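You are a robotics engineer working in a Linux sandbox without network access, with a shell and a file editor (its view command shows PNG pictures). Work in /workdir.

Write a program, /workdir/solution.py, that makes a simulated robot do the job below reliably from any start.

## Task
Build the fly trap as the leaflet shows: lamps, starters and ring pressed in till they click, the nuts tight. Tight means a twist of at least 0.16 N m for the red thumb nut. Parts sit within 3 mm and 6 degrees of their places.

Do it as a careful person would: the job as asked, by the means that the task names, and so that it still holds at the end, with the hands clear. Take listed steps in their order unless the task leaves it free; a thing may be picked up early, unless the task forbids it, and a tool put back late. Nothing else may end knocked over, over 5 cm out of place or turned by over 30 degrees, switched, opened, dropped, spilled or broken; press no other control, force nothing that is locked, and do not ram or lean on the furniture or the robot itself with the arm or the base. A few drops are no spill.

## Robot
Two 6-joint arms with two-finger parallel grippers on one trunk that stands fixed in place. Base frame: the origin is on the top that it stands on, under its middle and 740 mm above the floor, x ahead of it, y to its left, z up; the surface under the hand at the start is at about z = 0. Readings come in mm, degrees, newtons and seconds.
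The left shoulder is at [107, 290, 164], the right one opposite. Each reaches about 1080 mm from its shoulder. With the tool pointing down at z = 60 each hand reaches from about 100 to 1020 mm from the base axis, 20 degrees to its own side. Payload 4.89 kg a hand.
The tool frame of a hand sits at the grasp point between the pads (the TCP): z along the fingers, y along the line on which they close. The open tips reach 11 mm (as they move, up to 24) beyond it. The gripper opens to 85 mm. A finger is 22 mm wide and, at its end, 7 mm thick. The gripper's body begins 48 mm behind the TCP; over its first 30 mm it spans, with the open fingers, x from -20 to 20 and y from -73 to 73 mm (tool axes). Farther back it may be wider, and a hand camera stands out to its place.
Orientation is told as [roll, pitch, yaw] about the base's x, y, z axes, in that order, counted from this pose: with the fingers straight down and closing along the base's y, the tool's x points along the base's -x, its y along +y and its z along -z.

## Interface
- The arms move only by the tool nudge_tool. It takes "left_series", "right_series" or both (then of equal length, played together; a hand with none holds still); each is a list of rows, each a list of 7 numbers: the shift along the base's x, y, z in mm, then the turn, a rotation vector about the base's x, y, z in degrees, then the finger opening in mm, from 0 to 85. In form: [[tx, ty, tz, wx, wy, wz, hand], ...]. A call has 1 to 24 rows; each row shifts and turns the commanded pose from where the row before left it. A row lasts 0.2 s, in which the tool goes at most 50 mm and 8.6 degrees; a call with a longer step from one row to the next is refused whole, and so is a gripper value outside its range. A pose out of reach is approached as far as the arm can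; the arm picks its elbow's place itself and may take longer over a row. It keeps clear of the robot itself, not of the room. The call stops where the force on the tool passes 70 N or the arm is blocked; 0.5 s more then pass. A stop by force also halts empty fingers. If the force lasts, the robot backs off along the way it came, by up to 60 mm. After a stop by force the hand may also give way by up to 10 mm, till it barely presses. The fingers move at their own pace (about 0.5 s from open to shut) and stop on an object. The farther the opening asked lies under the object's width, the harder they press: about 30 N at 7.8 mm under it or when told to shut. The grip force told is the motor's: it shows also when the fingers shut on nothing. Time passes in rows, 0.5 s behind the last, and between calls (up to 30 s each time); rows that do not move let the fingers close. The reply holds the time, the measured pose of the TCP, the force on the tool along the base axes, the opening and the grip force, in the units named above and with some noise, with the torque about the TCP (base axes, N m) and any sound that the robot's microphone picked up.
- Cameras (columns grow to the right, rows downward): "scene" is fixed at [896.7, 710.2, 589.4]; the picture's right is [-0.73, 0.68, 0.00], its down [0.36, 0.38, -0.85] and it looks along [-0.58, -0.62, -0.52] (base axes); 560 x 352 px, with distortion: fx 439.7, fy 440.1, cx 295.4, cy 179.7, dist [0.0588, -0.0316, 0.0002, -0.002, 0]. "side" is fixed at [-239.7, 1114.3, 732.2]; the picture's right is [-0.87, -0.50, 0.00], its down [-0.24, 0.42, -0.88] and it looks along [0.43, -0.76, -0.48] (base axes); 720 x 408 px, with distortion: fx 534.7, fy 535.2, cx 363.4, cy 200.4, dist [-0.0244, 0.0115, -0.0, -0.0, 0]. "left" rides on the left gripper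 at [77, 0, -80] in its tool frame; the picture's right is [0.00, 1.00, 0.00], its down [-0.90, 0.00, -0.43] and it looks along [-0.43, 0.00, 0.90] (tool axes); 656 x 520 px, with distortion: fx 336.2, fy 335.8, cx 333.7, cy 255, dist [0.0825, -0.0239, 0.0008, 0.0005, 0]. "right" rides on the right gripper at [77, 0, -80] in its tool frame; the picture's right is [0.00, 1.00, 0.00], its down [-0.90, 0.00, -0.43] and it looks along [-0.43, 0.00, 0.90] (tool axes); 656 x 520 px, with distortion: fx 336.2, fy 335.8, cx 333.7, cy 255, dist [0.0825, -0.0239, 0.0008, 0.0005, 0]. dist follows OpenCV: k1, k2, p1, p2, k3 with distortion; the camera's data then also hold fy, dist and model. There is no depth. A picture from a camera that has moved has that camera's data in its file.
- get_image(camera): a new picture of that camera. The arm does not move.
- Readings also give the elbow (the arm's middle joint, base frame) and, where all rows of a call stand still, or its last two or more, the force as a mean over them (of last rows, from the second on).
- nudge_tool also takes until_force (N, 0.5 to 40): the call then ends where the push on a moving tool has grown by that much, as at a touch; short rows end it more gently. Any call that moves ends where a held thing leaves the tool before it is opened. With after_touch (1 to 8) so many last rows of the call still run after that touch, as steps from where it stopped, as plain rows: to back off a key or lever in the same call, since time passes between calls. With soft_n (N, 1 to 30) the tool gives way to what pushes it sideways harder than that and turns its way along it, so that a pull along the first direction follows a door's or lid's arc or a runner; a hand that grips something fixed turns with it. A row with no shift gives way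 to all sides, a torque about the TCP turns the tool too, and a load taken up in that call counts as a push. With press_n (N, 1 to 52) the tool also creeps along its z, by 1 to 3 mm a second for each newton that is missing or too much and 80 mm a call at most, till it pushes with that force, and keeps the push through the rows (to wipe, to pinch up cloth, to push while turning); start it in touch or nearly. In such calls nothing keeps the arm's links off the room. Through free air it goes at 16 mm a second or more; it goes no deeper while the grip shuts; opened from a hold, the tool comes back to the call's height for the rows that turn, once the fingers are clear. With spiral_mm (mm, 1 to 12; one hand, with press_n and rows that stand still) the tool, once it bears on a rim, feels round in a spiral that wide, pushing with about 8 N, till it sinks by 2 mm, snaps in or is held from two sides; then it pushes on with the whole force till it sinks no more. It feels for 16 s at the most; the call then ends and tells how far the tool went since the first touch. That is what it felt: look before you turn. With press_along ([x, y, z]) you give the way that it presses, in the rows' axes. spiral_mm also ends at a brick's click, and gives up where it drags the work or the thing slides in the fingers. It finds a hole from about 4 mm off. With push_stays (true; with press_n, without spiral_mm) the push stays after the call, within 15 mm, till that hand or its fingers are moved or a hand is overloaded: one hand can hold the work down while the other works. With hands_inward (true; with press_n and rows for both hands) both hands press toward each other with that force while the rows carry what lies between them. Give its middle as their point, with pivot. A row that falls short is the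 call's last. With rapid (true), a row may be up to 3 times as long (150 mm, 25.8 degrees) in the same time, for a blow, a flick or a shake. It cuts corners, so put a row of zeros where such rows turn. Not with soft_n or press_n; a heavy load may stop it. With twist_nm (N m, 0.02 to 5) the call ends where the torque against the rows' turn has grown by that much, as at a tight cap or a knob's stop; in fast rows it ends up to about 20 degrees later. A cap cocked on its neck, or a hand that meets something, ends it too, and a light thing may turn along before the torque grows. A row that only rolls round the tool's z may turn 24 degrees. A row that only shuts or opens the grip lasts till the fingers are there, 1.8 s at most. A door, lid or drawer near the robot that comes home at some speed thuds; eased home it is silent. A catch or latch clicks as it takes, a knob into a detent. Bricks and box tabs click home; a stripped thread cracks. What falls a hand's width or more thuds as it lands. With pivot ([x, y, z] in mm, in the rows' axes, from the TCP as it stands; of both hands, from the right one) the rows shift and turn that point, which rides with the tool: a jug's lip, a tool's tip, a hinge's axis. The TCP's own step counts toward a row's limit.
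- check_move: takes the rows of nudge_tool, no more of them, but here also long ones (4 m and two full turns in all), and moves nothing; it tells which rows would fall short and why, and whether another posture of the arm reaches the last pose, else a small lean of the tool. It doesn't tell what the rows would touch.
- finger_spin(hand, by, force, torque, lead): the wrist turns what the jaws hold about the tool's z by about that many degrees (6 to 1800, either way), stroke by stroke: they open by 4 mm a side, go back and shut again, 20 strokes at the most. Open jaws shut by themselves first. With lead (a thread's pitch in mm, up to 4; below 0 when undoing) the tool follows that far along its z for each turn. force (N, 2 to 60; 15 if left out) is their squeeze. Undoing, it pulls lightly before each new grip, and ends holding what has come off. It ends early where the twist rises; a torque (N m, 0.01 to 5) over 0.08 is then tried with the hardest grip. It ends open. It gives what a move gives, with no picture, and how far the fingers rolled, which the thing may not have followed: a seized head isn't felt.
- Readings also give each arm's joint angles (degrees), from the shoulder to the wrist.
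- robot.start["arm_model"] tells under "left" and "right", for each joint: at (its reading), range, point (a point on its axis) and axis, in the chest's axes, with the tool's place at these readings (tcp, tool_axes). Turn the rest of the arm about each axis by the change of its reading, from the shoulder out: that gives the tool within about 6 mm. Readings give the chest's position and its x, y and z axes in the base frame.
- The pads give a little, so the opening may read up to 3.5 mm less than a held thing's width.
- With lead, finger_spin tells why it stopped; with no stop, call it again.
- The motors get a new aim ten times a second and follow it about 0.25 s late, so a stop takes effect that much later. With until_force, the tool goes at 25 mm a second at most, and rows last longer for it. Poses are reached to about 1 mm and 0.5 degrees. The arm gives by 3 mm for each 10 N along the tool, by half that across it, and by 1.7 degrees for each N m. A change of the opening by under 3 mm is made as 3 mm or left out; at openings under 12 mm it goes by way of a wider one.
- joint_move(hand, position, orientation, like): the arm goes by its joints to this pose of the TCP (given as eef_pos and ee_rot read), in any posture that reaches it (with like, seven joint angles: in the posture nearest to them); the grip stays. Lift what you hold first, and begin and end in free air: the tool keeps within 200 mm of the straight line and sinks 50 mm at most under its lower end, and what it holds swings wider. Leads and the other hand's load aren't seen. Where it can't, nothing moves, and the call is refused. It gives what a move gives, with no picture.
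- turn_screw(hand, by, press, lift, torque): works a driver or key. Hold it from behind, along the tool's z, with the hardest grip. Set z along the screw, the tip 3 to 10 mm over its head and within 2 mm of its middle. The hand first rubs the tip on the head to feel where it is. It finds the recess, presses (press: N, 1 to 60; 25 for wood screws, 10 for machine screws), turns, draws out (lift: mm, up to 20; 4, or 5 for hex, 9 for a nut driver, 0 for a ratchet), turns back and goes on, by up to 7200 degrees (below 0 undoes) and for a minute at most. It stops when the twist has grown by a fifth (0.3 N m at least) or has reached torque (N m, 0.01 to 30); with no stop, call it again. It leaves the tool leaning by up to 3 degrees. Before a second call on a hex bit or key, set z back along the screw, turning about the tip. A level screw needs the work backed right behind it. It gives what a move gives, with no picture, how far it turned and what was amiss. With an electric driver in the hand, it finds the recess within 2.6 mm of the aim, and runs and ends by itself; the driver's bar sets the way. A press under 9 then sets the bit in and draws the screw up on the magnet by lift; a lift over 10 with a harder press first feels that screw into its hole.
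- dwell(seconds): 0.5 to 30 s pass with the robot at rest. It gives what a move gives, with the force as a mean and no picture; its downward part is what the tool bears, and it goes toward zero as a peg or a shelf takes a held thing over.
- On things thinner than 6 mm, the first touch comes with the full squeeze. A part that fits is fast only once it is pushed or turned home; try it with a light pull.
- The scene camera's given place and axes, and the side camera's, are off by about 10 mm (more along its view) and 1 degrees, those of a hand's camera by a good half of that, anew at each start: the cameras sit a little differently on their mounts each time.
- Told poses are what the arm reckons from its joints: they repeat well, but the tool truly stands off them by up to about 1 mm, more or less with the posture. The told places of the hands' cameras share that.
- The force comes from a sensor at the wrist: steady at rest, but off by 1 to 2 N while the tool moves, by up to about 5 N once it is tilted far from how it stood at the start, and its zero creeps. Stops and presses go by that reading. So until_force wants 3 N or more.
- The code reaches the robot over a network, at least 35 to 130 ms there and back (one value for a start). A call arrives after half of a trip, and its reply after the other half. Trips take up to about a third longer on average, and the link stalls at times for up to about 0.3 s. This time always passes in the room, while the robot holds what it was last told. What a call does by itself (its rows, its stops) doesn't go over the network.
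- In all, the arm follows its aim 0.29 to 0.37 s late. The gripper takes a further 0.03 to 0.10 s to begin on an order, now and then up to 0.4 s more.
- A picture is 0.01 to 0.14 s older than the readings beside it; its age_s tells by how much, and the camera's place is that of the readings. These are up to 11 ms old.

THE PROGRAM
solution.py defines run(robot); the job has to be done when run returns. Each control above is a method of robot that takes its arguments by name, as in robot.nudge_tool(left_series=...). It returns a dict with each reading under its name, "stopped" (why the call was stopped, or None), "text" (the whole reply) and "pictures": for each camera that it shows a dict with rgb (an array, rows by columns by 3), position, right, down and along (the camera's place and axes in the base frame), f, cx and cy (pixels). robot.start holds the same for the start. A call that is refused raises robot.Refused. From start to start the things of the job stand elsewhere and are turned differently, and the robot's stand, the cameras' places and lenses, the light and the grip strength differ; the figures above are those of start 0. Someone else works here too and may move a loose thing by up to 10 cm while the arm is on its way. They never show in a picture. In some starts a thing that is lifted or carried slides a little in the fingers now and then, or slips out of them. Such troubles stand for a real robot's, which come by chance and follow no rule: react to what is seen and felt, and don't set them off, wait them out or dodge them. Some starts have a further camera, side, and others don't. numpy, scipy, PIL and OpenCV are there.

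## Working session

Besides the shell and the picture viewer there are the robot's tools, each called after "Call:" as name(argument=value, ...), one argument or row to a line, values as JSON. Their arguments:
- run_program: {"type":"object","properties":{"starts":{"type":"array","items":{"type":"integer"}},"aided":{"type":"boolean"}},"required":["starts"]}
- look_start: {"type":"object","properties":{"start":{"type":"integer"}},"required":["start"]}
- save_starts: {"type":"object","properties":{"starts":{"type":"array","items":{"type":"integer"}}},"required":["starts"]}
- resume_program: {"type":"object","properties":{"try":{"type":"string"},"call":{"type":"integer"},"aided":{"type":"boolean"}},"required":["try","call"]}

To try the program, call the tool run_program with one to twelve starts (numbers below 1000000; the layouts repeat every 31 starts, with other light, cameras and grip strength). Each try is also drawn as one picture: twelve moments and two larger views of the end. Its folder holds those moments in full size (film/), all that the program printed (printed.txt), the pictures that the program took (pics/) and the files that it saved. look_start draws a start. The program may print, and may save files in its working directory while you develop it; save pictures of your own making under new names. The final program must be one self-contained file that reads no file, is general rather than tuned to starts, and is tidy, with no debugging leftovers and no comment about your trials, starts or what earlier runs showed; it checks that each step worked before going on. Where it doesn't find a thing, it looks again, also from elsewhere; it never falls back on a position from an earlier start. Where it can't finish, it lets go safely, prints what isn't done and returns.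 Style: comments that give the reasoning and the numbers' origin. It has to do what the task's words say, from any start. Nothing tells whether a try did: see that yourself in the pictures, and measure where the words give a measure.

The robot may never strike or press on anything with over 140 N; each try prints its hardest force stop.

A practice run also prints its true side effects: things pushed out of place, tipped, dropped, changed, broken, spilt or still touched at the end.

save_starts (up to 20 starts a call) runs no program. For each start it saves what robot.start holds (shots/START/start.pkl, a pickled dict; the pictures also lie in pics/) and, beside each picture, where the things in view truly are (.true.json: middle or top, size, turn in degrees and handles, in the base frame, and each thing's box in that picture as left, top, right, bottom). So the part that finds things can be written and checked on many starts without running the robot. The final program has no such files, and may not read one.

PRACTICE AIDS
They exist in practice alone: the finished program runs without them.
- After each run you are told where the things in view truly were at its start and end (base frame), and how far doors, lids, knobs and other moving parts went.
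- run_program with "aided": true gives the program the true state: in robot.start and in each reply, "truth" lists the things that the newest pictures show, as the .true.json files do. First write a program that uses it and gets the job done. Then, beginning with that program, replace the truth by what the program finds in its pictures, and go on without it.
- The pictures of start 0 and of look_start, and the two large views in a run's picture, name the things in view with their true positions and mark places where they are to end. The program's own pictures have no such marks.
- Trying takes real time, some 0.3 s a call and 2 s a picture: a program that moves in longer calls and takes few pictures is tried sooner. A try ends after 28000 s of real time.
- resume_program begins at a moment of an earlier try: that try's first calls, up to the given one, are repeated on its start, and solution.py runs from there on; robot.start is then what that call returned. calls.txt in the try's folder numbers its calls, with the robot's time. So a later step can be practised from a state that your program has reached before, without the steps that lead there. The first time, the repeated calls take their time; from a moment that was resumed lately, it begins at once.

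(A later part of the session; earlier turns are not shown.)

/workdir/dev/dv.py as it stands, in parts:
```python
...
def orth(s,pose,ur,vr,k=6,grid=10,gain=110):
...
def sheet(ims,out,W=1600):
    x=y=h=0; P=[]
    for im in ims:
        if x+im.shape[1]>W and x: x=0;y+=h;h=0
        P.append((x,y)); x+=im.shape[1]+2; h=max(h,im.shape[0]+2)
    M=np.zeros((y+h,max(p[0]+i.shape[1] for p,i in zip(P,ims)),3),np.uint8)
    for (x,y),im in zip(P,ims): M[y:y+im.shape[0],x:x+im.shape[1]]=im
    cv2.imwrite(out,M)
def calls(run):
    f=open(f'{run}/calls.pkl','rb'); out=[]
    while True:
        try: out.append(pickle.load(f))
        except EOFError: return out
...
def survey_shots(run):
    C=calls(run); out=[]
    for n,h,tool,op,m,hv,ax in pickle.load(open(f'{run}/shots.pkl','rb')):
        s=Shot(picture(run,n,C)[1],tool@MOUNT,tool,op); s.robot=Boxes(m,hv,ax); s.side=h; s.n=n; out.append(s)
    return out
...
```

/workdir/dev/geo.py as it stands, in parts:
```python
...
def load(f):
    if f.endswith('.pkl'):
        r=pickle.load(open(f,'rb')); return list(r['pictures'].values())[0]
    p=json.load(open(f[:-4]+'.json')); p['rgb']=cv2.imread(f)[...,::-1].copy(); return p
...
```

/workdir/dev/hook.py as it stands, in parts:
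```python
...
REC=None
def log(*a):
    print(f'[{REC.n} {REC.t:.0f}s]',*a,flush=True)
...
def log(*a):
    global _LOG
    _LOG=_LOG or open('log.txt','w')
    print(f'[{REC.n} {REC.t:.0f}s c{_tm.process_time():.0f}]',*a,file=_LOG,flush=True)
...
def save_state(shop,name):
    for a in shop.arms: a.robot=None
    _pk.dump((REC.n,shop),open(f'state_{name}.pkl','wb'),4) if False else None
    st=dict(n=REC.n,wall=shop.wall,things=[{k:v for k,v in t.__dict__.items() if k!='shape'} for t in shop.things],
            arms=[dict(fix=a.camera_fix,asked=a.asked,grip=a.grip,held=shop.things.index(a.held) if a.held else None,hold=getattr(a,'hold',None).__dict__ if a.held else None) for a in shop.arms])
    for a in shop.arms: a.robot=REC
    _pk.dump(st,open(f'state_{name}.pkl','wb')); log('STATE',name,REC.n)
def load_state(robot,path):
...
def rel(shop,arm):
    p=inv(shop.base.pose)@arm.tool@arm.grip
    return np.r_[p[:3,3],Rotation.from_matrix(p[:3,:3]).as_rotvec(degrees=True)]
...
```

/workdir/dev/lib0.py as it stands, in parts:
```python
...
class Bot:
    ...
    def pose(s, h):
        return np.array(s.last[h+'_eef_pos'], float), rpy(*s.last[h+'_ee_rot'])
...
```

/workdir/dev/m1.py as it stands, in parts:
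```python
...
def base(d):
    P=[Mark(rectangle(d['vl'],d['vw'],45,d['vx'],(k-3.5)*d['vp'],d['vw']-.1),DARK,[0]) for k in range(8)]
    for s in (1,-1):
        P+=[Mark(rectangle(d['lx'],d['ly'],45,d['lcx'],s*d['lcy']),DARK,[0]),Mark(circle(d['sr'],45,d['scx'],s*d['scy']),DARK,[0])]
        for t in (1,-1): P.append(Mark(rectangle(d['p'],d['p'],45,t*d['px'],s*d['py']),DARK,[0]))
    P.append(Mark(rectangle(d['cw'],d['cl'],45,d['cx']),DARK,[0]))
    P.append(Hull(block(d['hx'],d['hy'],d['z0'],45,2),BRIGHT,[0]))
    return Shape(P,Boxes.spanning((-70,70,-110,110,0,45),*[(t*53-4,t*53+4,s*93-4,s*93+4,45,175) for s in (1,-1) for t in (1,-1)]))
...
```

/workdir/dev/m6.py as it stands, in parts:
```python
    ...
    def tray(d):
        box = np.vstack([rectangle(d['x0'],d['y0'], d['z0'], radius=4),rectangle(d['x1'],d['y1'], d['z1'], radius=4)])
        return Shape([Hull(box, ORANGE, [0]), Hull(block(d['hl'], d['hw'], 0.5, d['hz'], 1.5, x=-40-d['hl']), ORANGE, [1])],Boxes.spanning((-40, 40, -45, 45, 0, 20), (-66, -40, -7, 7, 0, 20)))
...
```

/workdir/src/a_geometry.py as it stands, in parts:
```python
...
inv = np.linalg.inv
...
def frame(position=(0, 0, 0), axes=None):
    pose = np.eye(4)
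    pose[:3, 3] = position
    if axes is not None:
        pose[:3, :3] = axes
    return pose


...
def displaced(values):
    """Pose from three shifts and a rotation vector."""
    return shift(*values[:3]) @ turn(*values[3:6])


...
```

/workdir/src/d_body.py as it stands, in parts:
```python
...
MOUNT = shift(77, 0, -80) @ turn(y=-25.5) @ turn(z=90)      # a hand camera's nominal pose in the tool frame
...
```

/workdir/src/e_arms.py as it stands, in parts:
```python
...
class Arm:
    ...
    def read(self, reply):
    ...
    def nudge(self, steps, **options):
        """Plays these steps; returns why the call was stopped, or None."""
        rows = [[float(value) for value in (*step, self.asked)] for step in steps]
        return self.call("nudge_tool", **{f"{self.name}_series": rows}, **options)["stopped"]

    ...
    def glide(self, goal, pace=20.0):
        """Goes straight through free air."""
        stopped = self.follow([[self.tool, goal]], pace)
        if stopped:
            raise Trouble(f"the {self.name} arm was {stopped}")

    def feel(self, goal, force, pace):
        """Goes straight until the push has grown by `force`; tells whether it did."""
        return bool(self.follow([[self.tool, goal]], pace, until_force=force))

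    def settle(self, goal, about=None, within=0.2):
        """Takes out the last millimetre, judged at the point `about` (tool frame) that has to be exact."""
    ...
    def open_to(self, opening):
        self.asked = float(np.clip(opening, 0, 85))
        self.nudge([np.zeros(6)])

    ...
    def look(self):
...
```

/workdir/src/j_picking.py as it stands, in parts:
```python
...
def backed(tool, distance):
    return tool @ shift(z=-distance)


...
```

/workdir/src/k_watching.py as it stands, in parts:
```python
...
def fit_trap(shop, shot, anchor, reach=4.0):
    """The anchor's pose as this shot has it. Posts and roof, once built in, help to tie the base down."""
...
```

```bash
cd /workdir && cat dev/hook.py dev/x1.py dev/build.py dev/dv.py; ls runs/009_start0 runs/009_start0/* | head -80
```

```text
# ---- development hook (not part of the final program) ----
import pickle as _pk, time as _tm, traceback as _tb, os as _os
np.set_printoptions(precision=2,suppress=True,linewidth=170)
class Rec:
    """Wraps the robot: counts calls and records replies."""
    def __init__(s,robot,n=0):
        s._r=robot; s.start=robot.start; s.Refused=robot.Refused; s.n=n; s.t=robot.start['time']; s.f=open('calls.pkl','wb')
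        _pk.dump(('start',{}, {k:v for k,v in robot.start.items() if k!='pictures'}),s.f)
    def __getattr__(s,name):
        if name.startswith('__'): raise AttributeError(name)
        fn=getattr(s._r,name)
        def call(**kw):
            s.n+=1
            r=fn(**kw); s.t=r.get('time',s.t); q=dict(r)
            if r.get('pictures'):
                q['pictures']={c:{k:v for k,v in p.items() if k!='rgb'} for c,p in r['pictures'].items()}
                for c,p in r['pictures'].items(): cv2.imwrite(f'c{s.n:04d}_{c}.png',p['rgb'][...,::-1])
            _pk.dump((name,kw,q),s.f); s.f.flush()
            return r
        return call
    def __getstate__(s): return {}
REC=None
def log(*a):
    print(f'[{REC.n} {REC.t:.0f}s]',*a,flush=True)
_LOG=None
def log(*a):
    global _LOG
    _LOG=_LOG or open('log.txt','w')
    print(f'[{REC.n} {REC.t:.0f}s c{_tm.process_time():.0f}]',*a,file=_LOG,flush=True)
_look=Arm.look
SHOTS=[]
def _look2(self):
    s=_look(self); s.n=REC.n
    SHOTS.append((REC.n,self.name,s.tool,s.opening,s.robot.middles,s.robot.halves,s.robot.axes))
    _pk.dump(SHOTS,open('shots.pkl','wb')); return s
Arm.look=_look2
_fit=Fit.__init__
def _fit2(self,jobs,sigma,sweep=None,start=None):
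    _fit(self,jobs,sigma,sweep,start)
    if VERBOSE: log('   fit',[getattr(j[0],'n',None) for j in jobs],np.array(self.shares),self.count,self.values)
VERBOSE=True
Fit.__init__=_fit2
def save_state(shop,name):
    for a in shop.arms: a.robot=None
    _pk.dump((REC.n,shop),open(f'state_{name}.pkl','wb'),4) if False else None
    st=dict(n=REC.n,wall=shop.wall,things=[{k:v for k,v in t.__dict__.items() if k!='shape'} for t in shop.things],
            arms=[dict(fix=a.camera_fix,asked=a.asked,grip=a.grip,held=shop.things.index(a.held) if a.held else None,hold=getattr(a,'hold',None).__dict__ if a.held else None) for a in shop.arms])
    for a in shop.arms: a.robot=REC
    _pk.dump(st,open(f'state_{name}.pkl','wb')); log('STATE',name,REC.n)
def load_state(robot,path):
    global REC
    st=_pk.load(open('/workdir/runs/'+path,'rb')); REC=Rec(robot,st['n']); shop=Workshop(REC); shop.wall=st['wall']; shop.unseen=Boxes()
    for d in st['things']:
        t=Thing(d['kind'],d['pose']); t.__dict__.update(d); shop.things.append(t)
    shop.base=shop.things[0]
    for a,d in zip(shop.arms,st['arms']):
        a.camera_fix,a.asked,a.grip=d['fix'],d['asked'],d['grip']
        if d['held'] is not None: a.held=shop.things[d['held']]; a.hold=Hold.__new__(Hold); a.hold.__dict__.update(d['hold'])
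    return shop
def _overlay(fit):
    ims={}
    for t in fit.trace(2.0):
        s=t.shot; at,w=t.edges(1.3); k=id(s)
        if k not in ims: ims[k]=cv2.resize(np.clip(s.rgb**0.7*130,0,255).astype(np.uint8)[...,::-1],None,fx=1.5,fy=1.5,interpolation=cv2.INTER_CUBIC)
        for p,o,ww in zip(t.start,at,w):
            q=((p+0.5)*1.5-0.5)*8; cv2.circle(ims[k],(int(q[0]),int(q[1])),7,(0,255,0) if abs(o)<1 and ww>0.25 else (0,0,255),-1,cv2.LINE_AA,3)
    return np.hstack(list(ims.values()))
import sys as _sys
def _fit2(self,jobs,sigma,sweep=None,start=None):
    _fit(self,jobs,sigma,sweep,start)
    f=_sys._getframe(1); who=f.f_code.co_name; up=f.f_back.f_code.co_name
    if up=='find' or who=='calibrate' or not VERBOSE: return
    log('   ',who,'<',up,sorted({getattr(j[0],'n',0) for j in jobs}),np.array(self.shares),self.count,self.values[:6],'+-',self.doubt[:6])
    if self.count: cv2.imwrite(f'f{REC.n:04d}_{who}_{getattr(jobs[0][0],"n",0)}.jpg',_overlay(self))
Fit.__init__=_fit2
_call=Arm.call
_SKIP=('time','left_','right_','chest','left joints','right joints','head pan','stops so far')
def _call2(self,control,**kw):
    r=_call(self,control,**kw)
    extra=[l for l in r['text'].split('\n') if l and not l.startswith(_SKIP)]
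    if extra: log('  >',self.name,control,extra)
    return r
Arm.call=_call2
def rel(shop,arm):
    p=inv(shop.base.pose)@arm.tool@arm.grip
    return np.r_[p[:3,3],Rotation.from_matrix(p[:3,:3]).as_rotvec(degrees=True)]
def guarded(fn):
    def run(robot):
        try: fn(robot)
        except Exception: log(_tb.format_exc()); print(_tb.format_exc()[-600:])
    return run
def of(shop,kind): return [t for t in shop.things if t.kind==kind and t.on_base is None]
@guarded
def run(robot):
    global REC
    REC=Rec(robot); shop=Workshop(REC)
    survey(shop); save_state(shop,'survey')
    for t in shop.things: log(t.kind,t.middle(),round(heading(t.pose[:3,1])-90,1))
    B=shop.base.pose
    for az,tilt,d in ((0,62,200),(35,60,220)):
        s=view(shop,shop.right,eye_on(apply(B,(-70,0,18)),az,tilt,d)); log('front',s and s.n)
    tray=of(shop,'tray')[0]
    def suits(arm,hold):
        return shop.space(arm,[tray,shop.base],True).least_gap(arm.sign,[B@shift(x,0,9)@hold.pose for x in (-120,-80,-30)],empty_hand(hold.opening))>2
    arm=pick(shop,tray,lambda t:holds_from_above('tray'),suits); log('picked',arm.name,arm.opening,arm.force,arm.torque)
    place=shift(-120,0,8.5)
    shop.travel(arm,B@place@inv(arm.grip))
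    w=post_watcher(shop,arm,apply(B,[(-75,45,20),(-75,-45,20),(-150,45,20),(-150,-45,20)]),[arm.tool,B@shift(-30,0,9)@inv(arm.grip)]); log('watched',w)
    line_up(shop,arm,place,w,shop.base); log(rel(shop,arm))
    save_state(shop,'tray_hover')
#!/usr/bin/env python3
"""build.py [dev_main.py]  -> solution.py ; with an argument, the dev hook and that main are appended."""
import glob,sys
parts=[open(f).read().rstrip('\n') for f in sorted(glob.glob('/workdir/src/*.py'))]
if len(sys.argv)>1:
    parts+=[open('/workdir/dev/hook.py').read()]+[open(f).read() for f in sys.argv[1:]]
open('/workdir/solution.py','w').write('\n\n\n'.join(parts)+'\n')
compile(open('/workdir/solution.py').read(),'solution.py','exec')
print('built',sum(p.count('\n') for p in parts),'lines')
# loads the solution's modules into one namespace + debug helpers
import glob,pickle,json,os,sys
import numpy as np
np.set_printoptions(precision=2,suppress=True,linewidth=170)
for _f in sorted(glob.glob('/workdir/src/*.py')): exec(compile(open(_f).read(),_f,'exec'))
def _told(p):
    return frame(p['position'],Rotation.from_matrix(np.stack([p['right'],p['down'],p['along']],1)).as_matrix())
def _tool(r,h): return frame(r[h+'_eef_pos'],Rotation.from_euler('xyz',r[h+'_ee_rot'],degrees=True).as_matrix()@np.diag([-1.,1,-1]))
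def loadshot(f,fix=np.zeros(6)):
    r=pickle.load(open(f,'rb')); h,p=list(r['pictures'].items())[0]
    M=shift(77,0,-80)@turn(y=-25.5)@turn(z=90); tool=frame(r[h+'_eef_pos'],_told(p)[:3,:3]@M[:3,:3].T)
    s=Shot(p,tool@M@displaced(fix),tool,r[h+'_opening']); s.told=tool@M; s.side=h; return s
def orth(s,pose,ur,vr,k=6,grid=10,gain=110):
    U,V=np.meshgrid(np.arange(ur[0],ur[1],1/k),np.arange(vr[0],vr[1],1/k))
    im=np.clip(s.colours(s.project(apply(pose,np.stack([U,V,0*U],-1))))*gain,0,255).astype(np.uint8)[...,::-1].copy(); ov=im.copy()
    for a in np.arange(np.ceil(ur[0]/grid)*grid,ur[1],grid):
        x=int(round((a-ur[0])*k)); cv2.line(ov,(x,0),(x,im.shape[0]),(0,255,255),1)
        for m in (im,ov): cv2.putText(m,'%g'%a,(x+1,10),0,0.35,(0,255,0))
    for a in np.arange(np.ceil(vr[0]/grid)*grid,vr[1],grid):
        y=int(round((a-vr[0])*k)); cv2.line(ov,(0,y),(im.shape[1],y),(0,255,255),1)
        for m in (im,ov): cv2.putText(m,'%g'%a,(1,y-1),0,0.35,(0,255,0))
    return cv2.addWeighted(im,0.7,ov,0.3,0)
def overlay(fit,k=0,zoom=3,crop=True,pad=25):
    t=fit.trace(2.0)[k]; at,w=t.edges(1.3); s=t.shot
    im=np.clip(s.rgb*110,0,255).astype(np.uint8)[...,::-1]
    a=np.zeros(2,int); b=np.array([s.width,s.height])
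    if crop and len(t.start): a=np.maximum(t.start.min(0)-pad,0).astype(int); b=np.minimum(t.start.max(0)+pad,b).astype(int)
    im=cv2.resize(im[a[1]:b[1],a[0]:b[0]],None,fx=zoom,fy=zoom,interpolation=cv2.INTER_CUBIC)
    for p,o,ww in zip(t.start,at,w):
        q=((p-a+0.5)*zoom-0.5)*8
        cv2.circle(im,(int(q[0]),int(q[1])),8,(0,255,0) if abs(o)<1 and ww>0.25 else (0,0,255),-1,cv2.LINE_AA,3)
    return im
def sheet(ims,out,W=1600):
    x=y=h=0; P=[]
    for im in ims:
        if x+im.shape[1]>W and x: x=0;y+=h;h=0
        P.append((x,y)); x+=im.shape[1]+2; h=max(h,im.shape[0]+2)
    M=np.zeros((y+h,max(p[0]+i.shape[1] for p,i in zip(P,ims)),3),np.uint8)
    for (x,y),im in zip(P,ims): M[y:y+im.shape[0],x:x+im.shape[1]]=im
    cv2.imwrite(out,M)
def calls(run):
    f=open(f'{run}/calls.pkl','rb'); out=[]
    while True:
        try: out.append(pickle.load(f))
        except EOFError: return out
def picture(run,n,C=None):
    C=C or calls(run); h,p=list(C[n][2]['pictures'].items())[0]; p=dict(p)
    p['rgb']=cv2.imread(f'{run}/c{n:04d}_{h}.png')[...,::-1].copy(); return h,p
def survey_shots(run):
    C=calls(run); out=[]
    for n,h,tool,op,m,hv,ax in pickle.load(open(f'{run}/shots.pkl','rb')):
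        s=Shot(picture(run,n,C)[1],tool@MOUNT,tool,op); s.robot=Boxes(m,hv,ax); s.side=h; s.n=n; out.append(s)
    return out
def calibrated(run):
    S=survey_shots(run); fx=pickle.load(open(f'{run}/fix.pkl','rb'))
    for s in S: s.eye=s.tool@MOUNT@displaced(fx[s.side])
    return S,fx
runs/009_start0/c0005_left.png
runs/009_start0/c0009_left.png
runs/009_start0/c0012_left.png
runs/009_start0/c0015_left.png
runs/009_start0/c0018_left.png
runs/009_start0/c0021_left.png
runs/009_start0/c0024_left.png
runs/009_start0/c0027_left.png
runs/009_start0/c0031_right.png
runs/009_start0/c0034_right.png
runs/009_start0/c0037_right.png
runs/009_start0/c0040_right.png
runs/009_start0/c0043_right.png
runs/009_start0/c0046_right.png
runs/009_start0/c0049_left.png
runs/009_start0/c0052_right.png
runs/009_start0/c0055_right.png
runs/009_start0/c0058_right.png
runs/009_start0/c0063_left.png
runs/009_start0/c0077_left.png
runs/009_start0/c0079_right.png
runs/009_start0/calls.pkl
runs/009_start0/calls.txt
runs/009_start0/f0063_fit_resting_63.jpg
runs/009_start0/f0079_fit_held_77.jpg
runs/009_start0/f0079_fit_trap_79.jpg
runs/009_start0/film.png
runs/009_start0/log.txt
runs/009_start0/printed.txt
runs/009_start0/shots.pkl
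runs/009_start0/solution.py
runs/009_start0/state_survey.pkl
runs/009_start0/state_tray_hover.pkl

runs/009_start0:
c0005_left.png
c0009_left.png
c0012_left.png
c0015_left.png
c0018_left.png
c0021_left.png
c0024_left.png
c0027_left.png
c0031_right.png
c0034_right.png
c0037_right.png
c0040_right.png
c0043_right.png
c0046_right.png
c0049_left.png
c0052_right.png
c0055_right.png
c0058_right.png
c0063_left.png
c0077_left.png
c0079_right.png
calls.pkl
calls.txt
f0063_fit_resting_63.jpg
f0079_fit_held_77.jpg
f0079_fit_trap_79.jpg
film
film.png
log.txt
pics
printed.txt
shots.pkl
solution.py
state_survey.pkl
state_tray_hover.pkl

runs/009_start0/film:
00_0s.png
01_11s.png
02_24s.png
03_30s.png
04_42s.png
05_55s.png
06_67s.png
07_84s.png
```

View /workdir/runs/009_start0/f0079_fit_held_77.jpg

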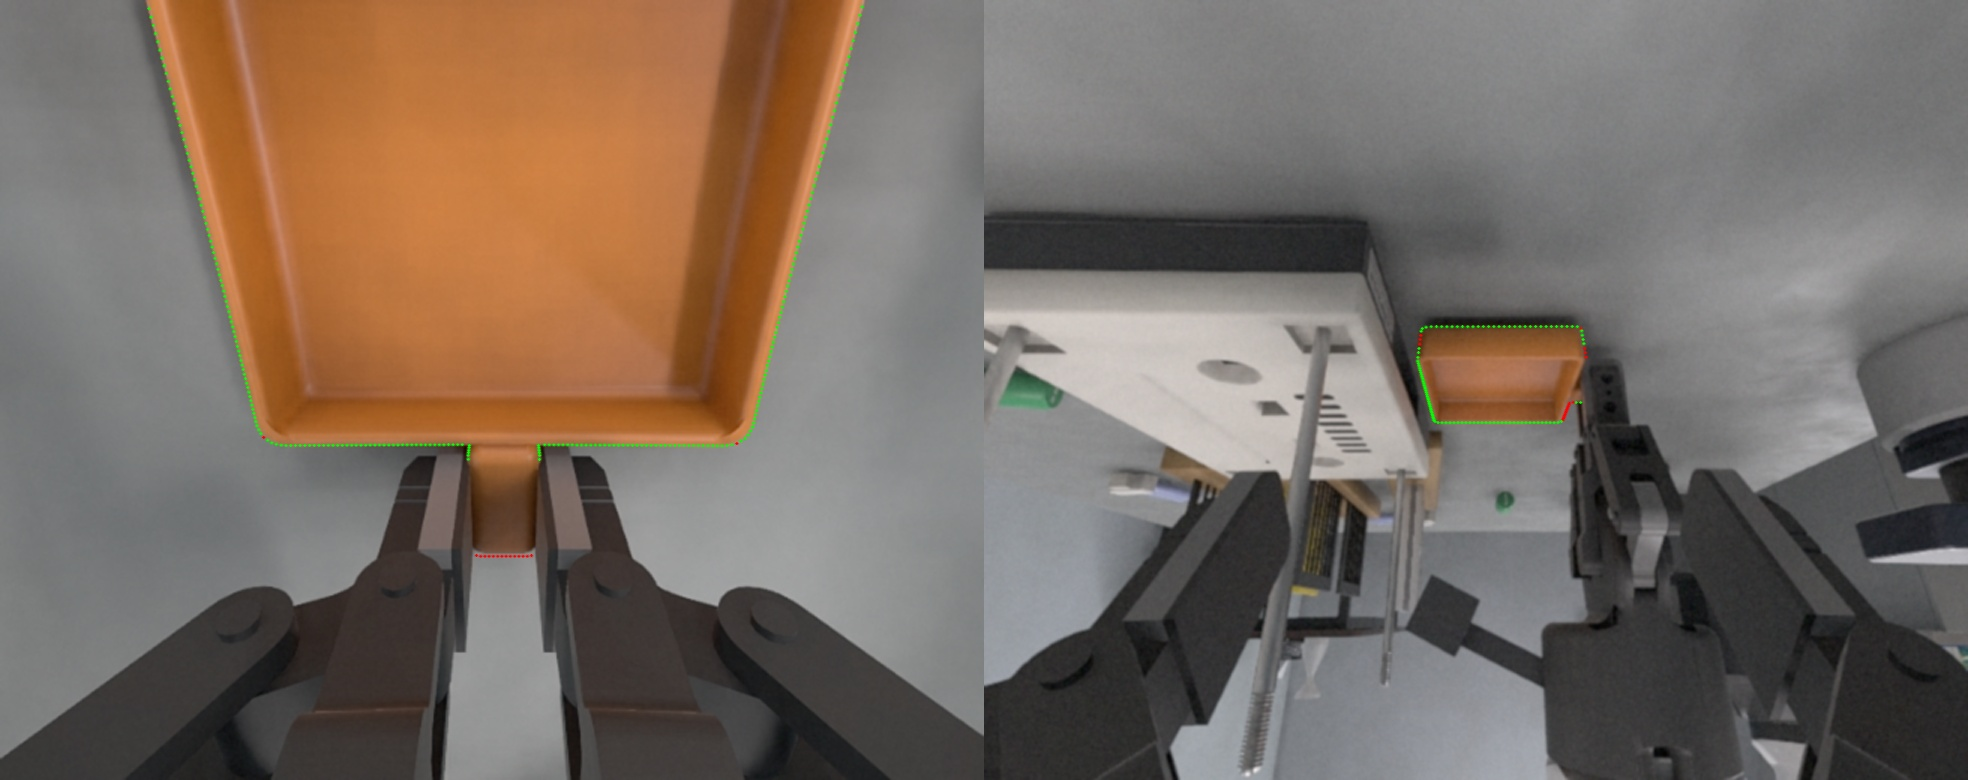

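View /workdir/runs/009_start0/c0055_right.png

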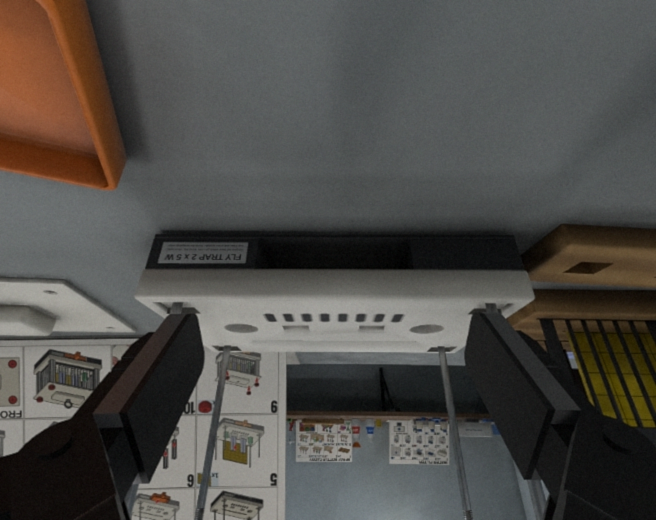

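```bash
cd /workdir && cat runs/009_start0/printed.txt; tail -20 runs/009_start0/calls.txt; python -c "
import pickle
f=open('runs/009_start0/calls.pkl','rb')
C=[]
while True:
    try: C.append(pickle.load(f))
    except EOFError: break
print(C[72][2]['text']); print(C[72][2].keys())
"
```

```text
65 103.0 s nudge_tool
66 105.2 s nudge_tool
67 106.1 s nudge_tool
68 107.0 s nudge_tool
69 108.0 s nudge_tool
70 108.9 s nudge_tool
71 109.8 s nudge_tool
72 110.9 s nudge_tool
73 112.8 s nudge_tool
74 117.2 s nudge_tool
75 121.2 s nudge_tool
76 122.4 s nudge_tool
77 122.4 s get_image
78 123.6 s nudge_tool
79 123.7 s get_image
80 125.0 s nudge_tool
81 125.9 s nudge_tool
82 126.8 s nudge_tool
83 127.8 s nudge_tool
84 128.7 s nudge_tool
time: 110.9
left_eef_pos: [143.9, -103.4, 27.2]
left_ee_rot: [-0.2, 0.0, 159.9]
left_ft_force: [-0.6, 0.2, 1.1]
left_mean force: [-0.74, 0.11, 0.86]
left_wrist_torque: [-0.01, -0.08, 0.0]
left_opening: 14.0
left_gripper_force: 29.5
left_joint angles: [66.3, 20.9, 0.0, 117.1, 137.8, 90.2, -133.8]
left_elbow: [113.9, 278.1, 560.9]
right_eef_pos: [412.1, -346.0, 422.6]
right_ee_rot: [0.1, 0.2, -24.9]
right_ft_force: [0.4, 0.3, -0.6]
right_mean force: [0.18, 0.51, -0.38]
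right_wrist_torque: [-0.06, 0.07, 0.0]
right_opening: 85.3
right_gripper_force: 0.1
right_joint angles: [-10.1, -19.8, 0.0, 94.9, 74.8, 89.8, 14.8]
right_elbow: [-81.1, -387.8, 563.8]
left joints allow a turn about the tool's z of: [40.0, -300.0]
chest position: [0.1, 0.0, 164.0]
chest axes: [[1.0, 0.0, 0.0], [0.0, 1.0, 0.0], [0.0, 0.0, 1.0]]
dict_keys(['stopped', 'text', 'time', 'left_eef_pos', 'left_ee_rot', 'left_ft_force', 'left_mean force', 'left_wrist_torque', 'left_opening', 'left_gripper_force', 'left_joint angles', 'left_elbow', 'right_eef_pos', 'right_ee_rot', 'right_ft_force', 'right_mean force', 'right_wrist_torque', 'right_opening', 'right_gripper_force', 'right_joint angles', 'right_elbow', "left joints allow a turn about the tool's z of", 'chest position', 'chest axes', 'pictures'])
```

```bash
cd /workdir && cat > tmp/front.py <<'E'
exec(open('dev/dv.py').read())
run='runs/009_start0'
st=pickle.load(open(run+'/state_survey.pkl','rb'))
S={s.n:s for s in survey_shots(run)}
B=st['things'][0]['pose']
ims=[]
for n in (55,58):
    s=S[n]; s.eye=s.tool@MOUNT@displaced(st['arms'][1]['fix'])
    s.rgb=s.rgb**0.6
    for x in (-68,):
        P=B@frame((x,0,0),np.column_stack([-Y,-Z,X]))
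        ims.append(orth(s,P,(-115,115),(-50,10),k=6,gain=260))
sheet(ims,'tmp/o.png',1400)
E
python tmp/front.py
```

```text
(no output)
```

View /workdir/tmp/o.png

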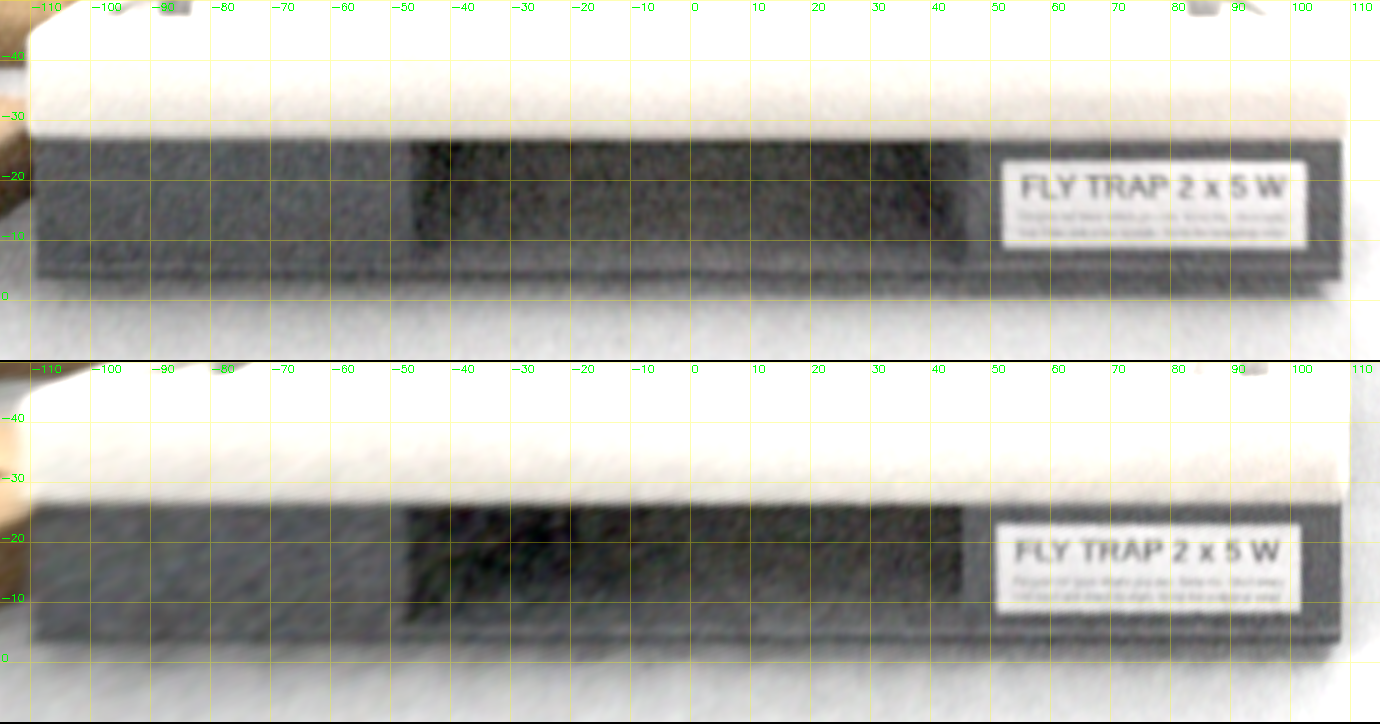

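```bash
cd /workdir && cat >> dev/hook.py <<'E'
def of(shop,kind): return [t for t in shop.things if t.kind==kind and t.on_base is None]
def F(shop,arm): return shop.base.pose[:3,:3].T@arm.force
def say(shop,arm,tag=''): log(tag,rel(shop,arm),'F',F(shop,arm),'T',arm.torque,'op',arm.opening)
def probe(shop,arm,way,force=3,pace=0.5,back=True,tag='probe'):
    start=arm.tool; d=shop.base.pose[:3,:3]@np.array(way,float)
    hit=arm.feel(frame(d)@arm.tool,force,pace); arm.nudge(np.zeros((3,6))); say(shop,arm,f'{tag} {way} hit={hit}')
    if back: arm.settle(start)
    return hit
def truth(arm,*names):
    r=REC.get_image(camera=arm.name if hasattr(arm,'name') else arm)
    for t in r.get('truth',[]):
        if any(n in t['name'] for n in names): log('   TRUE',{k:v for k,v in t.items() if 'box' not in k})
E
cat > dev/x2.py <<'E'
@guarded
def run(robot):
    shop=load_state(robot,'009_start0/state_tray_hover.pkl'); arm=shop.left; B=shop.base.pose
    arm.nudge(np.zeros((3,6))); say(shop,arm,'start')
    log(robot.start.get('truth'))
    probe(shop,arm,(22,0,0),3,1,False)
    for w in ((0,0,-5),(0,0,6),(0,4,0),(0,-4,0)): probe(shop,arm,w,3,0.4)
    probe(shop,arm,(40,0,0),4,4,False)
    for w in ((0,0,-5),(0,0,6),(0,4,0),(0,-4,0)): probe(shop,arm,w,3,0.4)
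    probe(shop,arm,(22,0,0),4,4,False)
    probe(shop,arm,(14,0,0),3,0.6,False)
    truth(arm.other,'drawer')
    probe(shop,arm,(3,0,0),4,0.3,False)
    truth(arm.other,'drawer')
    arm.open_to(arm.hold.opening); tray=arm.held; arm.held=None
    arm.glide(backed(arm.tool,60))
    truth(arm.other,'drawer')
    s=arm.look(); fit_trap(shop,s,shop.base)
    tray.on_base=inv(B)@tray.pose
    save_state(shop,'tray_in')
E
python dev/build.py dev/x2.py
```

```text
built 1700 lines
```

Call:
resume_program(
  try="009_start0",
  call=84,
  aided=true,
)

```text
start 0: the program ran to its end; ended at 222 s after 74 calls; force stops 0; side effects: none; picture: runs/010_start0/film.png
truly, at the start (base frame, mm): wide grille middle [483.0, 280.0, 59.0], turned -90.0 degrees; narrow grille middle [411.0, 341.0, 59.0], turned -90.0 degrees; wide grille middle [519.0, 280.0, 59.0], turned -90.0 degrees; narrow grille middle [411.0, 219.0, 59.0], turned -90.0 degrees; yellow trap card middle [447.0, 280.0, 59.0], turned -90.0 degrees; grooved post middle [347.0, 362.0, 72.0], turned -96.0 degrees; grooved post middle [343.0, 327.0, 72.0], turned -96.0 degrees; grooved post middle [340.0, 291.0, 72.0], turned -96.0 degrees; grooved post middle [336.0, 255.0, 72.0], turned -96.0 degrees; fly trap roof middle [438.0, -331.0, 12.0], turned -97.0 degrees; orange catch tray middle [183.0, -118.0, 10.0], turned -110.0 degrees; blue lamp middle [382.0, 473.0, 8.0], turned 118.0 degrees; lamp starter middle [241.0, 363.0, 11.0], turned -93.0 degrees; blue lamp middle [607.0, 285.0, 8.0], turned -172.0 degrees; lamp starter middle [535.0, 24.0, 11.0], turned 163.0 degrees; red thumb nut middle [229.0, -443.0, 8.0], turned -57.0 degrees
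truly, at the end (base frame, mm): wide grille middle [483.0, 280.0, 59.0], turned -90.0 degrees; narrow grille middle [411.0, 341.0, 59.0], turned -90.0 degrees; wide grille middle [519.0, 280.0, 59.0], turned -90.0 degrees; narrow grille middle [411.0, 219.0, 59.0], turned -90.0 degrees; yellow trap card middle [447.0, 280.0, 59.0], turned -90.0 degrees; grooved post middle [347.0, 362.0, 72.0], turned -96.0 degrees; grooved post middle [343.0, 327.0, 72.0], turned -96.0 degrees; grooved post middle [340.0, 291.0, 72.0], turned -96.0 degrees; grooved post middle [336.0, 255.0, 72.0], turned -96.0 degrees; fly trap roof middle [438.0, -331.0, 12.0], turned -97.0 degrees; orange catch tray middle [331.0, 0.0, 16.0], turned -90.0 degrees; blue lamp middle [382.0, 473.0, 8.0], turned 118.0 degrees; lamp starter middle [241.0, 363.0, 11.0], turned -93.0 degrees; blue lamp middle [607.0, 285.0, 8.0], turned -172.0 degrees; lamp starter middle [535.0, 24.0, 11.0], turned 163.0 degrees; red thumb nut middle [229.0, -443.0, 8.0], turned -57.0 degrees
```

```bash
cd /workdir && cut -c1-400 runs/010_start0/log.txt; cat runs/010_start0/calls.txt | head -3;  cat runs/010_start0/calls.txt | tail -3
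```

```text
[85 130s c0] start [-119.96   -0.42    8.01   -0.34    0.07   -0.1 ] F [-0.37  0.24 -0.47] T [-0.06 -0.04  0.01] op 14.0
[85 130s c0] [{'name': 'wide grille', 'centre': [483.0, 280.0, 59.0], 'size': [172.0, 4.0, 106.0], 'yaw': -90.0, 'tilt': 0, 'foot_top_z': [6.0, 112.0]}, {'name': 'narrow grille', 'centre': [411.0, 341.0, 59.0], 'size': [92.0, 4.0, 106.0], 'yaw': -90.0, 'tilt': 0, 'foot_top_z': [6.0, 112.0]}, {'name': 'wide grille', 'centre': [519.0, 280.0, 59.0], 'size': [172.0, 4.0, 106.0], 'yaw': -90.0, 'tilt': 
[87 137s c0] probe (22, 0, 0) hit=False [-97.42  -0.3    8.39  -0.05  -0.23  -0.1 ] F [-0.61 -0.38  0.12] T [ 0.05 -0.08  0.  ] op 14.0
[88 140s c0]   > left nudge_tool ["stopped in row 13 (left hand): the force on the tool changed by as much as was asked; the commanded pose now lies on the row's line, as far along as the tool got"]
[89 141s c0] probe (0, 0, -5) hit=True [-97.03  -0.4    6.38  -0.05  -0.43  -0.1 ] F [-0.08  0.08  2.11] T [-0.02 -0.12  0.01] op 14.0
[95 148s c1]   > left nudge_tool ["stopped in row 8 (left hand): the force on the tool changed by as much as was asked; the commanded pose now lies on the row's line, as far along as the tool got"]
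[96 149s c1] probe (0, 0, 6) hit=True [-97.81   0.2    9.2   -0.04  -0.03  -0.1 ] F [-0.62 -0.46 -0.56] T [ 0.04  0.01 -0.02] op 14.0
[102 156s c1]   > left nudge_tool ["stopped in row 7 (left hand): the force on the tool changed by as much as was asked; the commanded pose now lies on the row's line, as far along as the tool got"]
[103 158s c1] probe (0, 4, 0) hit=True [-97.68   0.96   8.88  -0.15  -0.53  -0.1 ] F [-0.07 -1.87 -0.03] T [ 0.04 -0.08 -0.14] op 14.0
[109 164s c1]   > left nudge_tool ["stopped in row 7 (left hand): the force on the tool changed by as much as was asked; the commanded pose now lies on the row's line, as far along as the tool got"]
[110 166s c1] probe (0, -4, 0) hit=True [-97.18  -1.26   9.08   0.05  -0.53   0.  ] F [ 0.01  0.05 -1.76] T [ 0.02  0.13 -0.01] op 14.0
[117 175s c1] probe (40, 0, 0) hit=False [-57.43  -0.23   8.88  -0.04  -0.43   0.  ] F [-0.4  -0.87 -0.65] T [ 0.1  -0.01  0.  ] op 14.0
[118 177s c1]   > left nudge_tool ["stopped in row 11 (left hand): the force on the tool changed by as much as was asked; the commanded pose now lies on the row's line, as far along as the tool got"]
[119 179s c1] probe (0, 0, -5) hit=True [-57.52   0.02   6.68   0.06  -0.43   0.  ] F [-0.87 -0.78  0.56] T [ 0.13 -0.09  0.01] op 14.0
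[125 185s c1]   > left nudge_tool ["stopped in row 6 (left hand): the force on the tool changed by as much as was asked; the commanded pose now lies on the row's line, as far along as the tool got"]
[126 186s c1] probe (0, 0, 6) hit=True [-58.17  -0.13   9.29  -0.04  -0.33   0.  ] F [ 0.03  0.16 -0.33] T [0.01 0.03 0.01] op 14.0
[132 193s c1]   > left nudge_tool ["stopped in row 5 (left hand): the force on the tool changed by as much as was asked; the commanded pose now lies on the row's line, as far along as the tool got"]
[133 194s c1] probe (0, 4, 0) hit=True [-58.22   0.73   9.28  -0.15  -0.43  -0.2 ] F [ 0.12 -0.76 -0.04] T [ 0.04  0.04 -0.02] op 14.0
[139 201s c1]   > left nudge_tool ["stopped in row 6 (left hand): the force on the tool changed by as much as was asked; the commanded pose now lies on the row's line, as far along as the tool got"]
[140 202s c1] probe (0, -4, 0) hit=True [-58.48  -1.13   9.28  -0.04  -0.53   0.1 ] F [-0.53 -0.14 -1.64] T [0.11 0.12 0.01] op 14.0
[147 210s c1] probe (22, 0, 0) hit=False [-34.48   0.27   9.18  -0.05  -0.53  -0.3 ] F [-0.96 -0.63  0.12] T [ 0.07 -0.1   0.01] op 14.0
[148 213s c1]   > left nudge_tool ["stopped in row 10 (left hand): the force on the tool changed by as much as was asked; the commanded pose now lies on the row's line, as far along as the tool got"]
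[149 214s c1] probe (14, 0, 0) hit=True [-30.88   0.27   9.18  -0.05  -0.53  -0.3 ] F [-0.92 -0.28  0.2 ] T [ 0.08 -0.03  0.02] op 14.0
[151 216s c1]   > left nudge_tool ["stopped in row 6 (left hand): the force on the tool changed by as much as was asked; the commanded pose now lies on the row's line, as far along as the tool got"]
[152 217s c1] probe (3, 0, 0) hit=True [-30.88   0.37   9.18  -0.05  -0.53  -0.3 ] F [-0.87 -0.26  0.22] T [ 0.05 -0.04  0.01] op 14.0
[158 222s c1]     fit_trap < run [158] [0.77] 1401 [-0.48 -0.05  0.42 -0.03 -0.22 -0.05] +- [0.09 0.05 0.1  0.03 0.11 0.02]
[158 222s c1] STATE tray_in 158
1 1.3 s nudge_tool
2 2.9 s nudge_tool
3 4.6 s nudge_tool
156 220.5 s get_image
157 221.7 s nudge_tool
158 221.7 s get_image
```

```bash
cd /workdir && cat > tmp/seq.py <<'E'
import sys,pickle,numpy as np
np.set_printoptions(precision=2,suppress=True,linewidth=190)
run,n0,a,b=sys.argv[1],*map(int,sys.argv[2:5]); h=sys.argv[5] if len(sys.argv)>5 else 'left'
f=open(f'/workdir/runs/{run}/calls.pkl','rb'); C=[]
while True:
    try: C.append(pickle.load(f))
    except EOFError: break
for k,(name,kw,r) in enumerate(C):
    n=n0+k
    if a<=n<=b and h+'_eef_pos' in r:
        rows=np.array(kw.get(h+'_series',np.zeros((1,7))))
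        print(n,r['time'],len(rows),rows[:,:6].sum(0),'->',np.array(r[h+'_eef_pos']),np.array(r[h+'_ee_rot']),'F',np.array(r.get(h+'_mean force',r[h+'_ft_force'])),r[h+'_opening'],'STOP' if r.get('stopped') else '')
E
python tmp/seq.py 010_start0 84 85 118; grep -n "^\[85" runs/010_start0/log.txt | tail -1 | cut -c400-2600
```

```text
85 130.1 3 [0. 0. 0. 0. 0. 0.] -> [200.6  -0.1  34.8] [  0.1  -0.2 179.9] F [-0.37  0.24 -0.47] 14.0 
86 135.4 23 [22.    0.02  0.    0.    0.    0.  ] -> [223.1  -0.1  34.9] [ -0.2   0.1 179.9] F [-0.4 -0.4  0.3] 14.0 
87 136.7 3 [0. 0. 0. 0. 0. 0.] -> [223.   -0.1  34.9] [ -0.2   0.1 179.9] F [-0.61 -0.38  0.12] 14.0 
88 139.8 13 [ 0.  0. -5.  0.  0.  0.] -> [223.4  -0.2  32.7] [ -0.2   0.4 179.9] F [0.2 0.4 2.4] 14.0 STOP
89 141.2 3 [0. 0. 0. 0. 0. 0.] -> [223.3  -0.2  32.7] [ -0.2   0.3 179.9] F [-0.08  0.08  2.11] 14.0 
90 142.1 1 [-0.3  0.1  2.2  0.   0.2  0. ] -> [222.6   0.5  34.4] [ -0.2  -0.4 179.9] F [-0.5 -0.6 -0.1] 14.0 
91 143.1 1 [ 0.4 -0.6  0.5 -0.  -0.5 -0. ] -> [223.4  -0.2  35.5] [ -0.2   0.2 179.9] F [-0.1 -0.2 -0.5] 14.0 
92 144.0 1 [-0.4  0.1 -0.6  0.   0.1  0. ] -> [222.7  -0.8  34.4] [ -0.2   0.3 179.9] F [ 0.6  0.2 -0.1] 14.0 
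93 144.9 1 [0.3 0.7 0.5 0.  0.2 0. ] -> [223.3  -0.1  35.2] [ -0.2   0.2 179.9] F [ 0.1 -0.4  0.1] 14.0 
94 145.8 1 [-0.3  0.  -0.3  0.   0.1  0. ] -> [222.8   0.5  35.1] [ -0.2   0.3 179.9] F [-0.2 -0.3 -0.3] 14.0 
95 148.1 16 [0. 0. 6. 0. 0. 0.] -> [222.9   0.3  35.9] [ -0.2  -0.1 179.9] F [-0.6 -0.2 -0.7] 14.0 STOP
96 149.4 3 [0. 0. 0. 0. 0. 0.] -> [222.7   0.4  35.9] [ -0.2  -0.1 179.9] F [-0.62 -0.46 -0.56] 14.0 
97 150.5 1 [ 0.1  0.1 -0.8 -0.  -0.4 -0. ] -> [222.7   0.4  35.7] [ -0.2   0.  179.9] F [-0.7 -0.2  0.7] 14.0 
98 151.4 1 [ 0.1  0.1 -0.6 -0.  -0.3 -0. ] -> [222.9   0.3  34.7] [ -0.2   0.7 179.9] F [-0.7 -0.4  0. ] 14.0 
99 152.4 1 [-0.1  0.2  0.4  0.   0.4 -0. ] -> [222.9   0.3  35.5] [ -0.2  -0.1 179.9] F [-0.7 -0.7 -0.2] 14.0 
100 153.3 1 [-0.1  0.2 -0.4 -0.  -0.4 -0. ] -> [223.5   0.9  34.5] [ -0.2   0.7 179.9] F [-0.7 -0.6  0. ] 14.0 
101 154.2 1 [-0.7 -0.4  0.6  0.   0.4 -0. ] -> [222.8   0.3  35.1] [ -0.2   0.5 179.9] F [-0.6 -0.2 -1. ] 14.0 
102 156.2 11 [-0.  4.  0.  0.  0.  0.] -> [222.7   1.1  35.2] [ -0.1   0.4 179.9] F [ 0.  -2.1  0. ] 14.0 STOP
103 157.5 3 [0. 0. 0. 0. 0. 0.] -> [222.6   1.2  35.1] [ -0.1   0.4 179.9] F [-0.07 -1.87 -0.03] 14.0 
104 158.5 1 [ 0.2 -0.9  0.   0.1 -0.1  0. ] -> [221.9   0.6  35.4] [  -0.1    0.3 -179.8] F [-0.2 -0.3  0.4] 14.0 
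105 159.5 1 [ 0.9 -0.3 -0.3  0.1 -0.2 -0.3] -> [223.7   0.4  34.7] [ -0.4   0.6 179.8] F [-1.4  0.1 -0.3] 14.0 
106 160.4 1 [-0.9 -0.1  0.4 -0.2  0.1  0.1] -> [222.1   0.6  35.1] [ -0.3   0.3 179.7] F [-0.5  0.1 -1.3] 14.0 
107 161.4 1 [ 0.7 -0.3  0.  -0.1 -0.2  0.2] -> [222.9  -0.3  34.8] [   0.     0.5 -179.8] F [-0.4 -0.2 -1.1] 14.0 
108 162.3 1 [-0.1  0.6  0.3  0.2  0.  -0.3] -> [223.2   0.6  35. ] [ -0.2   0.5 179.8] F [ 0.6 -0.7 -2.6] 14.0 
109 164.3 11 [ 0. -4.  0.  0.  0.  0.] -> [223.1  -1.2  34.8] [ -0.3   0.7 179.9] F [ 0.2  0.6 -1.7] 14.0 STOP
110 165.7 3 [0. 0. 0. 0. 0. 0.] -> [223.1  -1.2  35.3] [ -0.3   0.4 180. ] F [ 0.01  0.05 -1.76] 14.0 
111 166.6 1 [ 0.1  1.8 -0.3 -0.1 -0.1 -0.2] -> [222.8   0.4  35.1] [ -0.3   0.6 179.9] F [-0.4  0.  -0.8] 14.0 
112 167.5 1 [ 0.4  0.2 -0.1 -0.1  0.1 -0.1] -> [223.3   1.   35. ] [ -0.2   0.5 179.5] F [-0.4 -0.9 -1.6] 14.0 
113 168.4 1 [-0.1 -0.4  0.   0.   0.   0.3] -> [223.3   1.   35.1] [ -0.2   0.5 179.6] F [-0.4 -0.6 -1.5] 14.0 
114 169.4 1 [-0.1 -0.4 -0.1 -0.   0.   0.2] -> [223.2   1.   34.6] [  0.1   0.7 180. ] F [-0.5 -1.5 -1.6] 14.0 
115 170.3 1 [ 0.  -0.4  0.4  0.3  0.2 -0.2] -> [223.3  -0.5  35.6] [ -0.3   0.3 180. ] F [-0.4 -0.3  0.1] 14.0 
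116 173.2 11 [40.    0.03  0.    0.    0.    0.  ] -> [262.9  -0.1  35.3] [  -0.2    0.3 -180. ] F [-0.5 -1.  -0.4] 14.0 
117 174.6 3 [0. 0. 0. 0. 0. 0.] -> [262.9  -0.1  35.2] [ -0.2   0.3 180. ] F [-0.4  -0.87 -0.65] 14.0 
118 177.3 13 [ 0.  0. -5.  0.  0.  0.] -> [262.7   0.2  33. ] [ -0.3   0.3 180. ] F [-0.8 -1.   0.5] 14.0 STOP
': 0, 'foot_top_z': [6.0, 112.0]}, {'name': 'narrow grille', 'centre': [411.0, 219.0, 59.0], 'size': [92.0, 4.0, 106.0], 'yaw': -90.0, 'tilt': 0, 'foot_top_z': [6.0, 112.0]}, {'name': 'yellow trap card', 'centre': [447.0, 280.0, 59.0], 'size': [130.0, 3.0, 105.0], 'yaw': -90.0, 'tilt': 0, 'foot_top_z': [6.0, 111.0]}, {'name': 'grooved post', 'centre': [347.0, 362.0, 72.0], 'size': [20.0, 20.0, 112.0], 'yaw': -96.0, 'tilt': 0, 'foot_top_z': [16.0, 128.0]}, {'name': 'grooved post', 'centre': [343.0, 327.0, 72.0], 'size': [20.0, 20.0, 112.0], 'yaw': -96.0, 'tilt': 0, 'foot_top_z': [16.0, 128.0]}, {'name': 'grooved post', 'centre': [340.0, 291.0, 72.0], 'size': [20.0, 20.0, 112.0], 'yaw': -96.0, 'tilt': 0, 'foot_top_z': [16.0, 128.0]}, {'name': 'grooved post', 'centre': [336.0, 255.0, 72.0], 'size': [20.0, 20.0, 112.0], 'yaw': -96.0, 'tilt': 0, 'foot_top_z': [16.0, 128.0]}, {'name': 'fly trap roof', 'centre': [438.0, -331.0, 12.0], 'size': [224.0, 144.0, 23.0], 'yaw': -97.0, 'tilt': 0, 'foot_top_z': [0.0, 23.0]}, {'name': 'orange catch tray', 'centre': [243.0, 0.0, 18.0], 'size': [90.0, 106.0, 20.0], 'yaw': -90.0, 'tilt': 0, 'foot_top_z': [7.0, 28.0]}, {'name': 'blue lamp', 'centre': [382.0, 473.0, 8.0], 'size': [36.0, 19.0, 102.0], 'yaw': 118.0, 'tilt': 93, 'foot_top_z': [-4.0, 20.0]}, {'name': 'lamp starter', 'centre': [241.0, 363.0, 11.0], 'size': [21.0, 21.0, 36.0], 'yaw': -93.0, 'tilt': 90, 'foot_top_z': [0.0, 21.0]}, {'name': 'blue lamp',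 'centre': [607.0, 285.0, 8.0], 'size': [36.0, 19.0, 102.0], 'yaw': -172.0, 'tilt': 93, 'foot_top_z': [-4.0, 20.0]}, {'name': 'lamp starter', 'centre': [535.0, 24.0, 11.0], 'size': [21.0, 21.0, 36.0], 'yaw': 163.0, 'tilt': 90, 'foot_top_z': [0.0, 21.0]}, {'name': 'red thumb nut', 'centre': [229.0, -443.0, 8.0], 'size': [24.0, 24.0, 15.0], 'yaw': -57.0, 'tilt': 0, 'foot_top_z': [0.0, 15.0]}]
```

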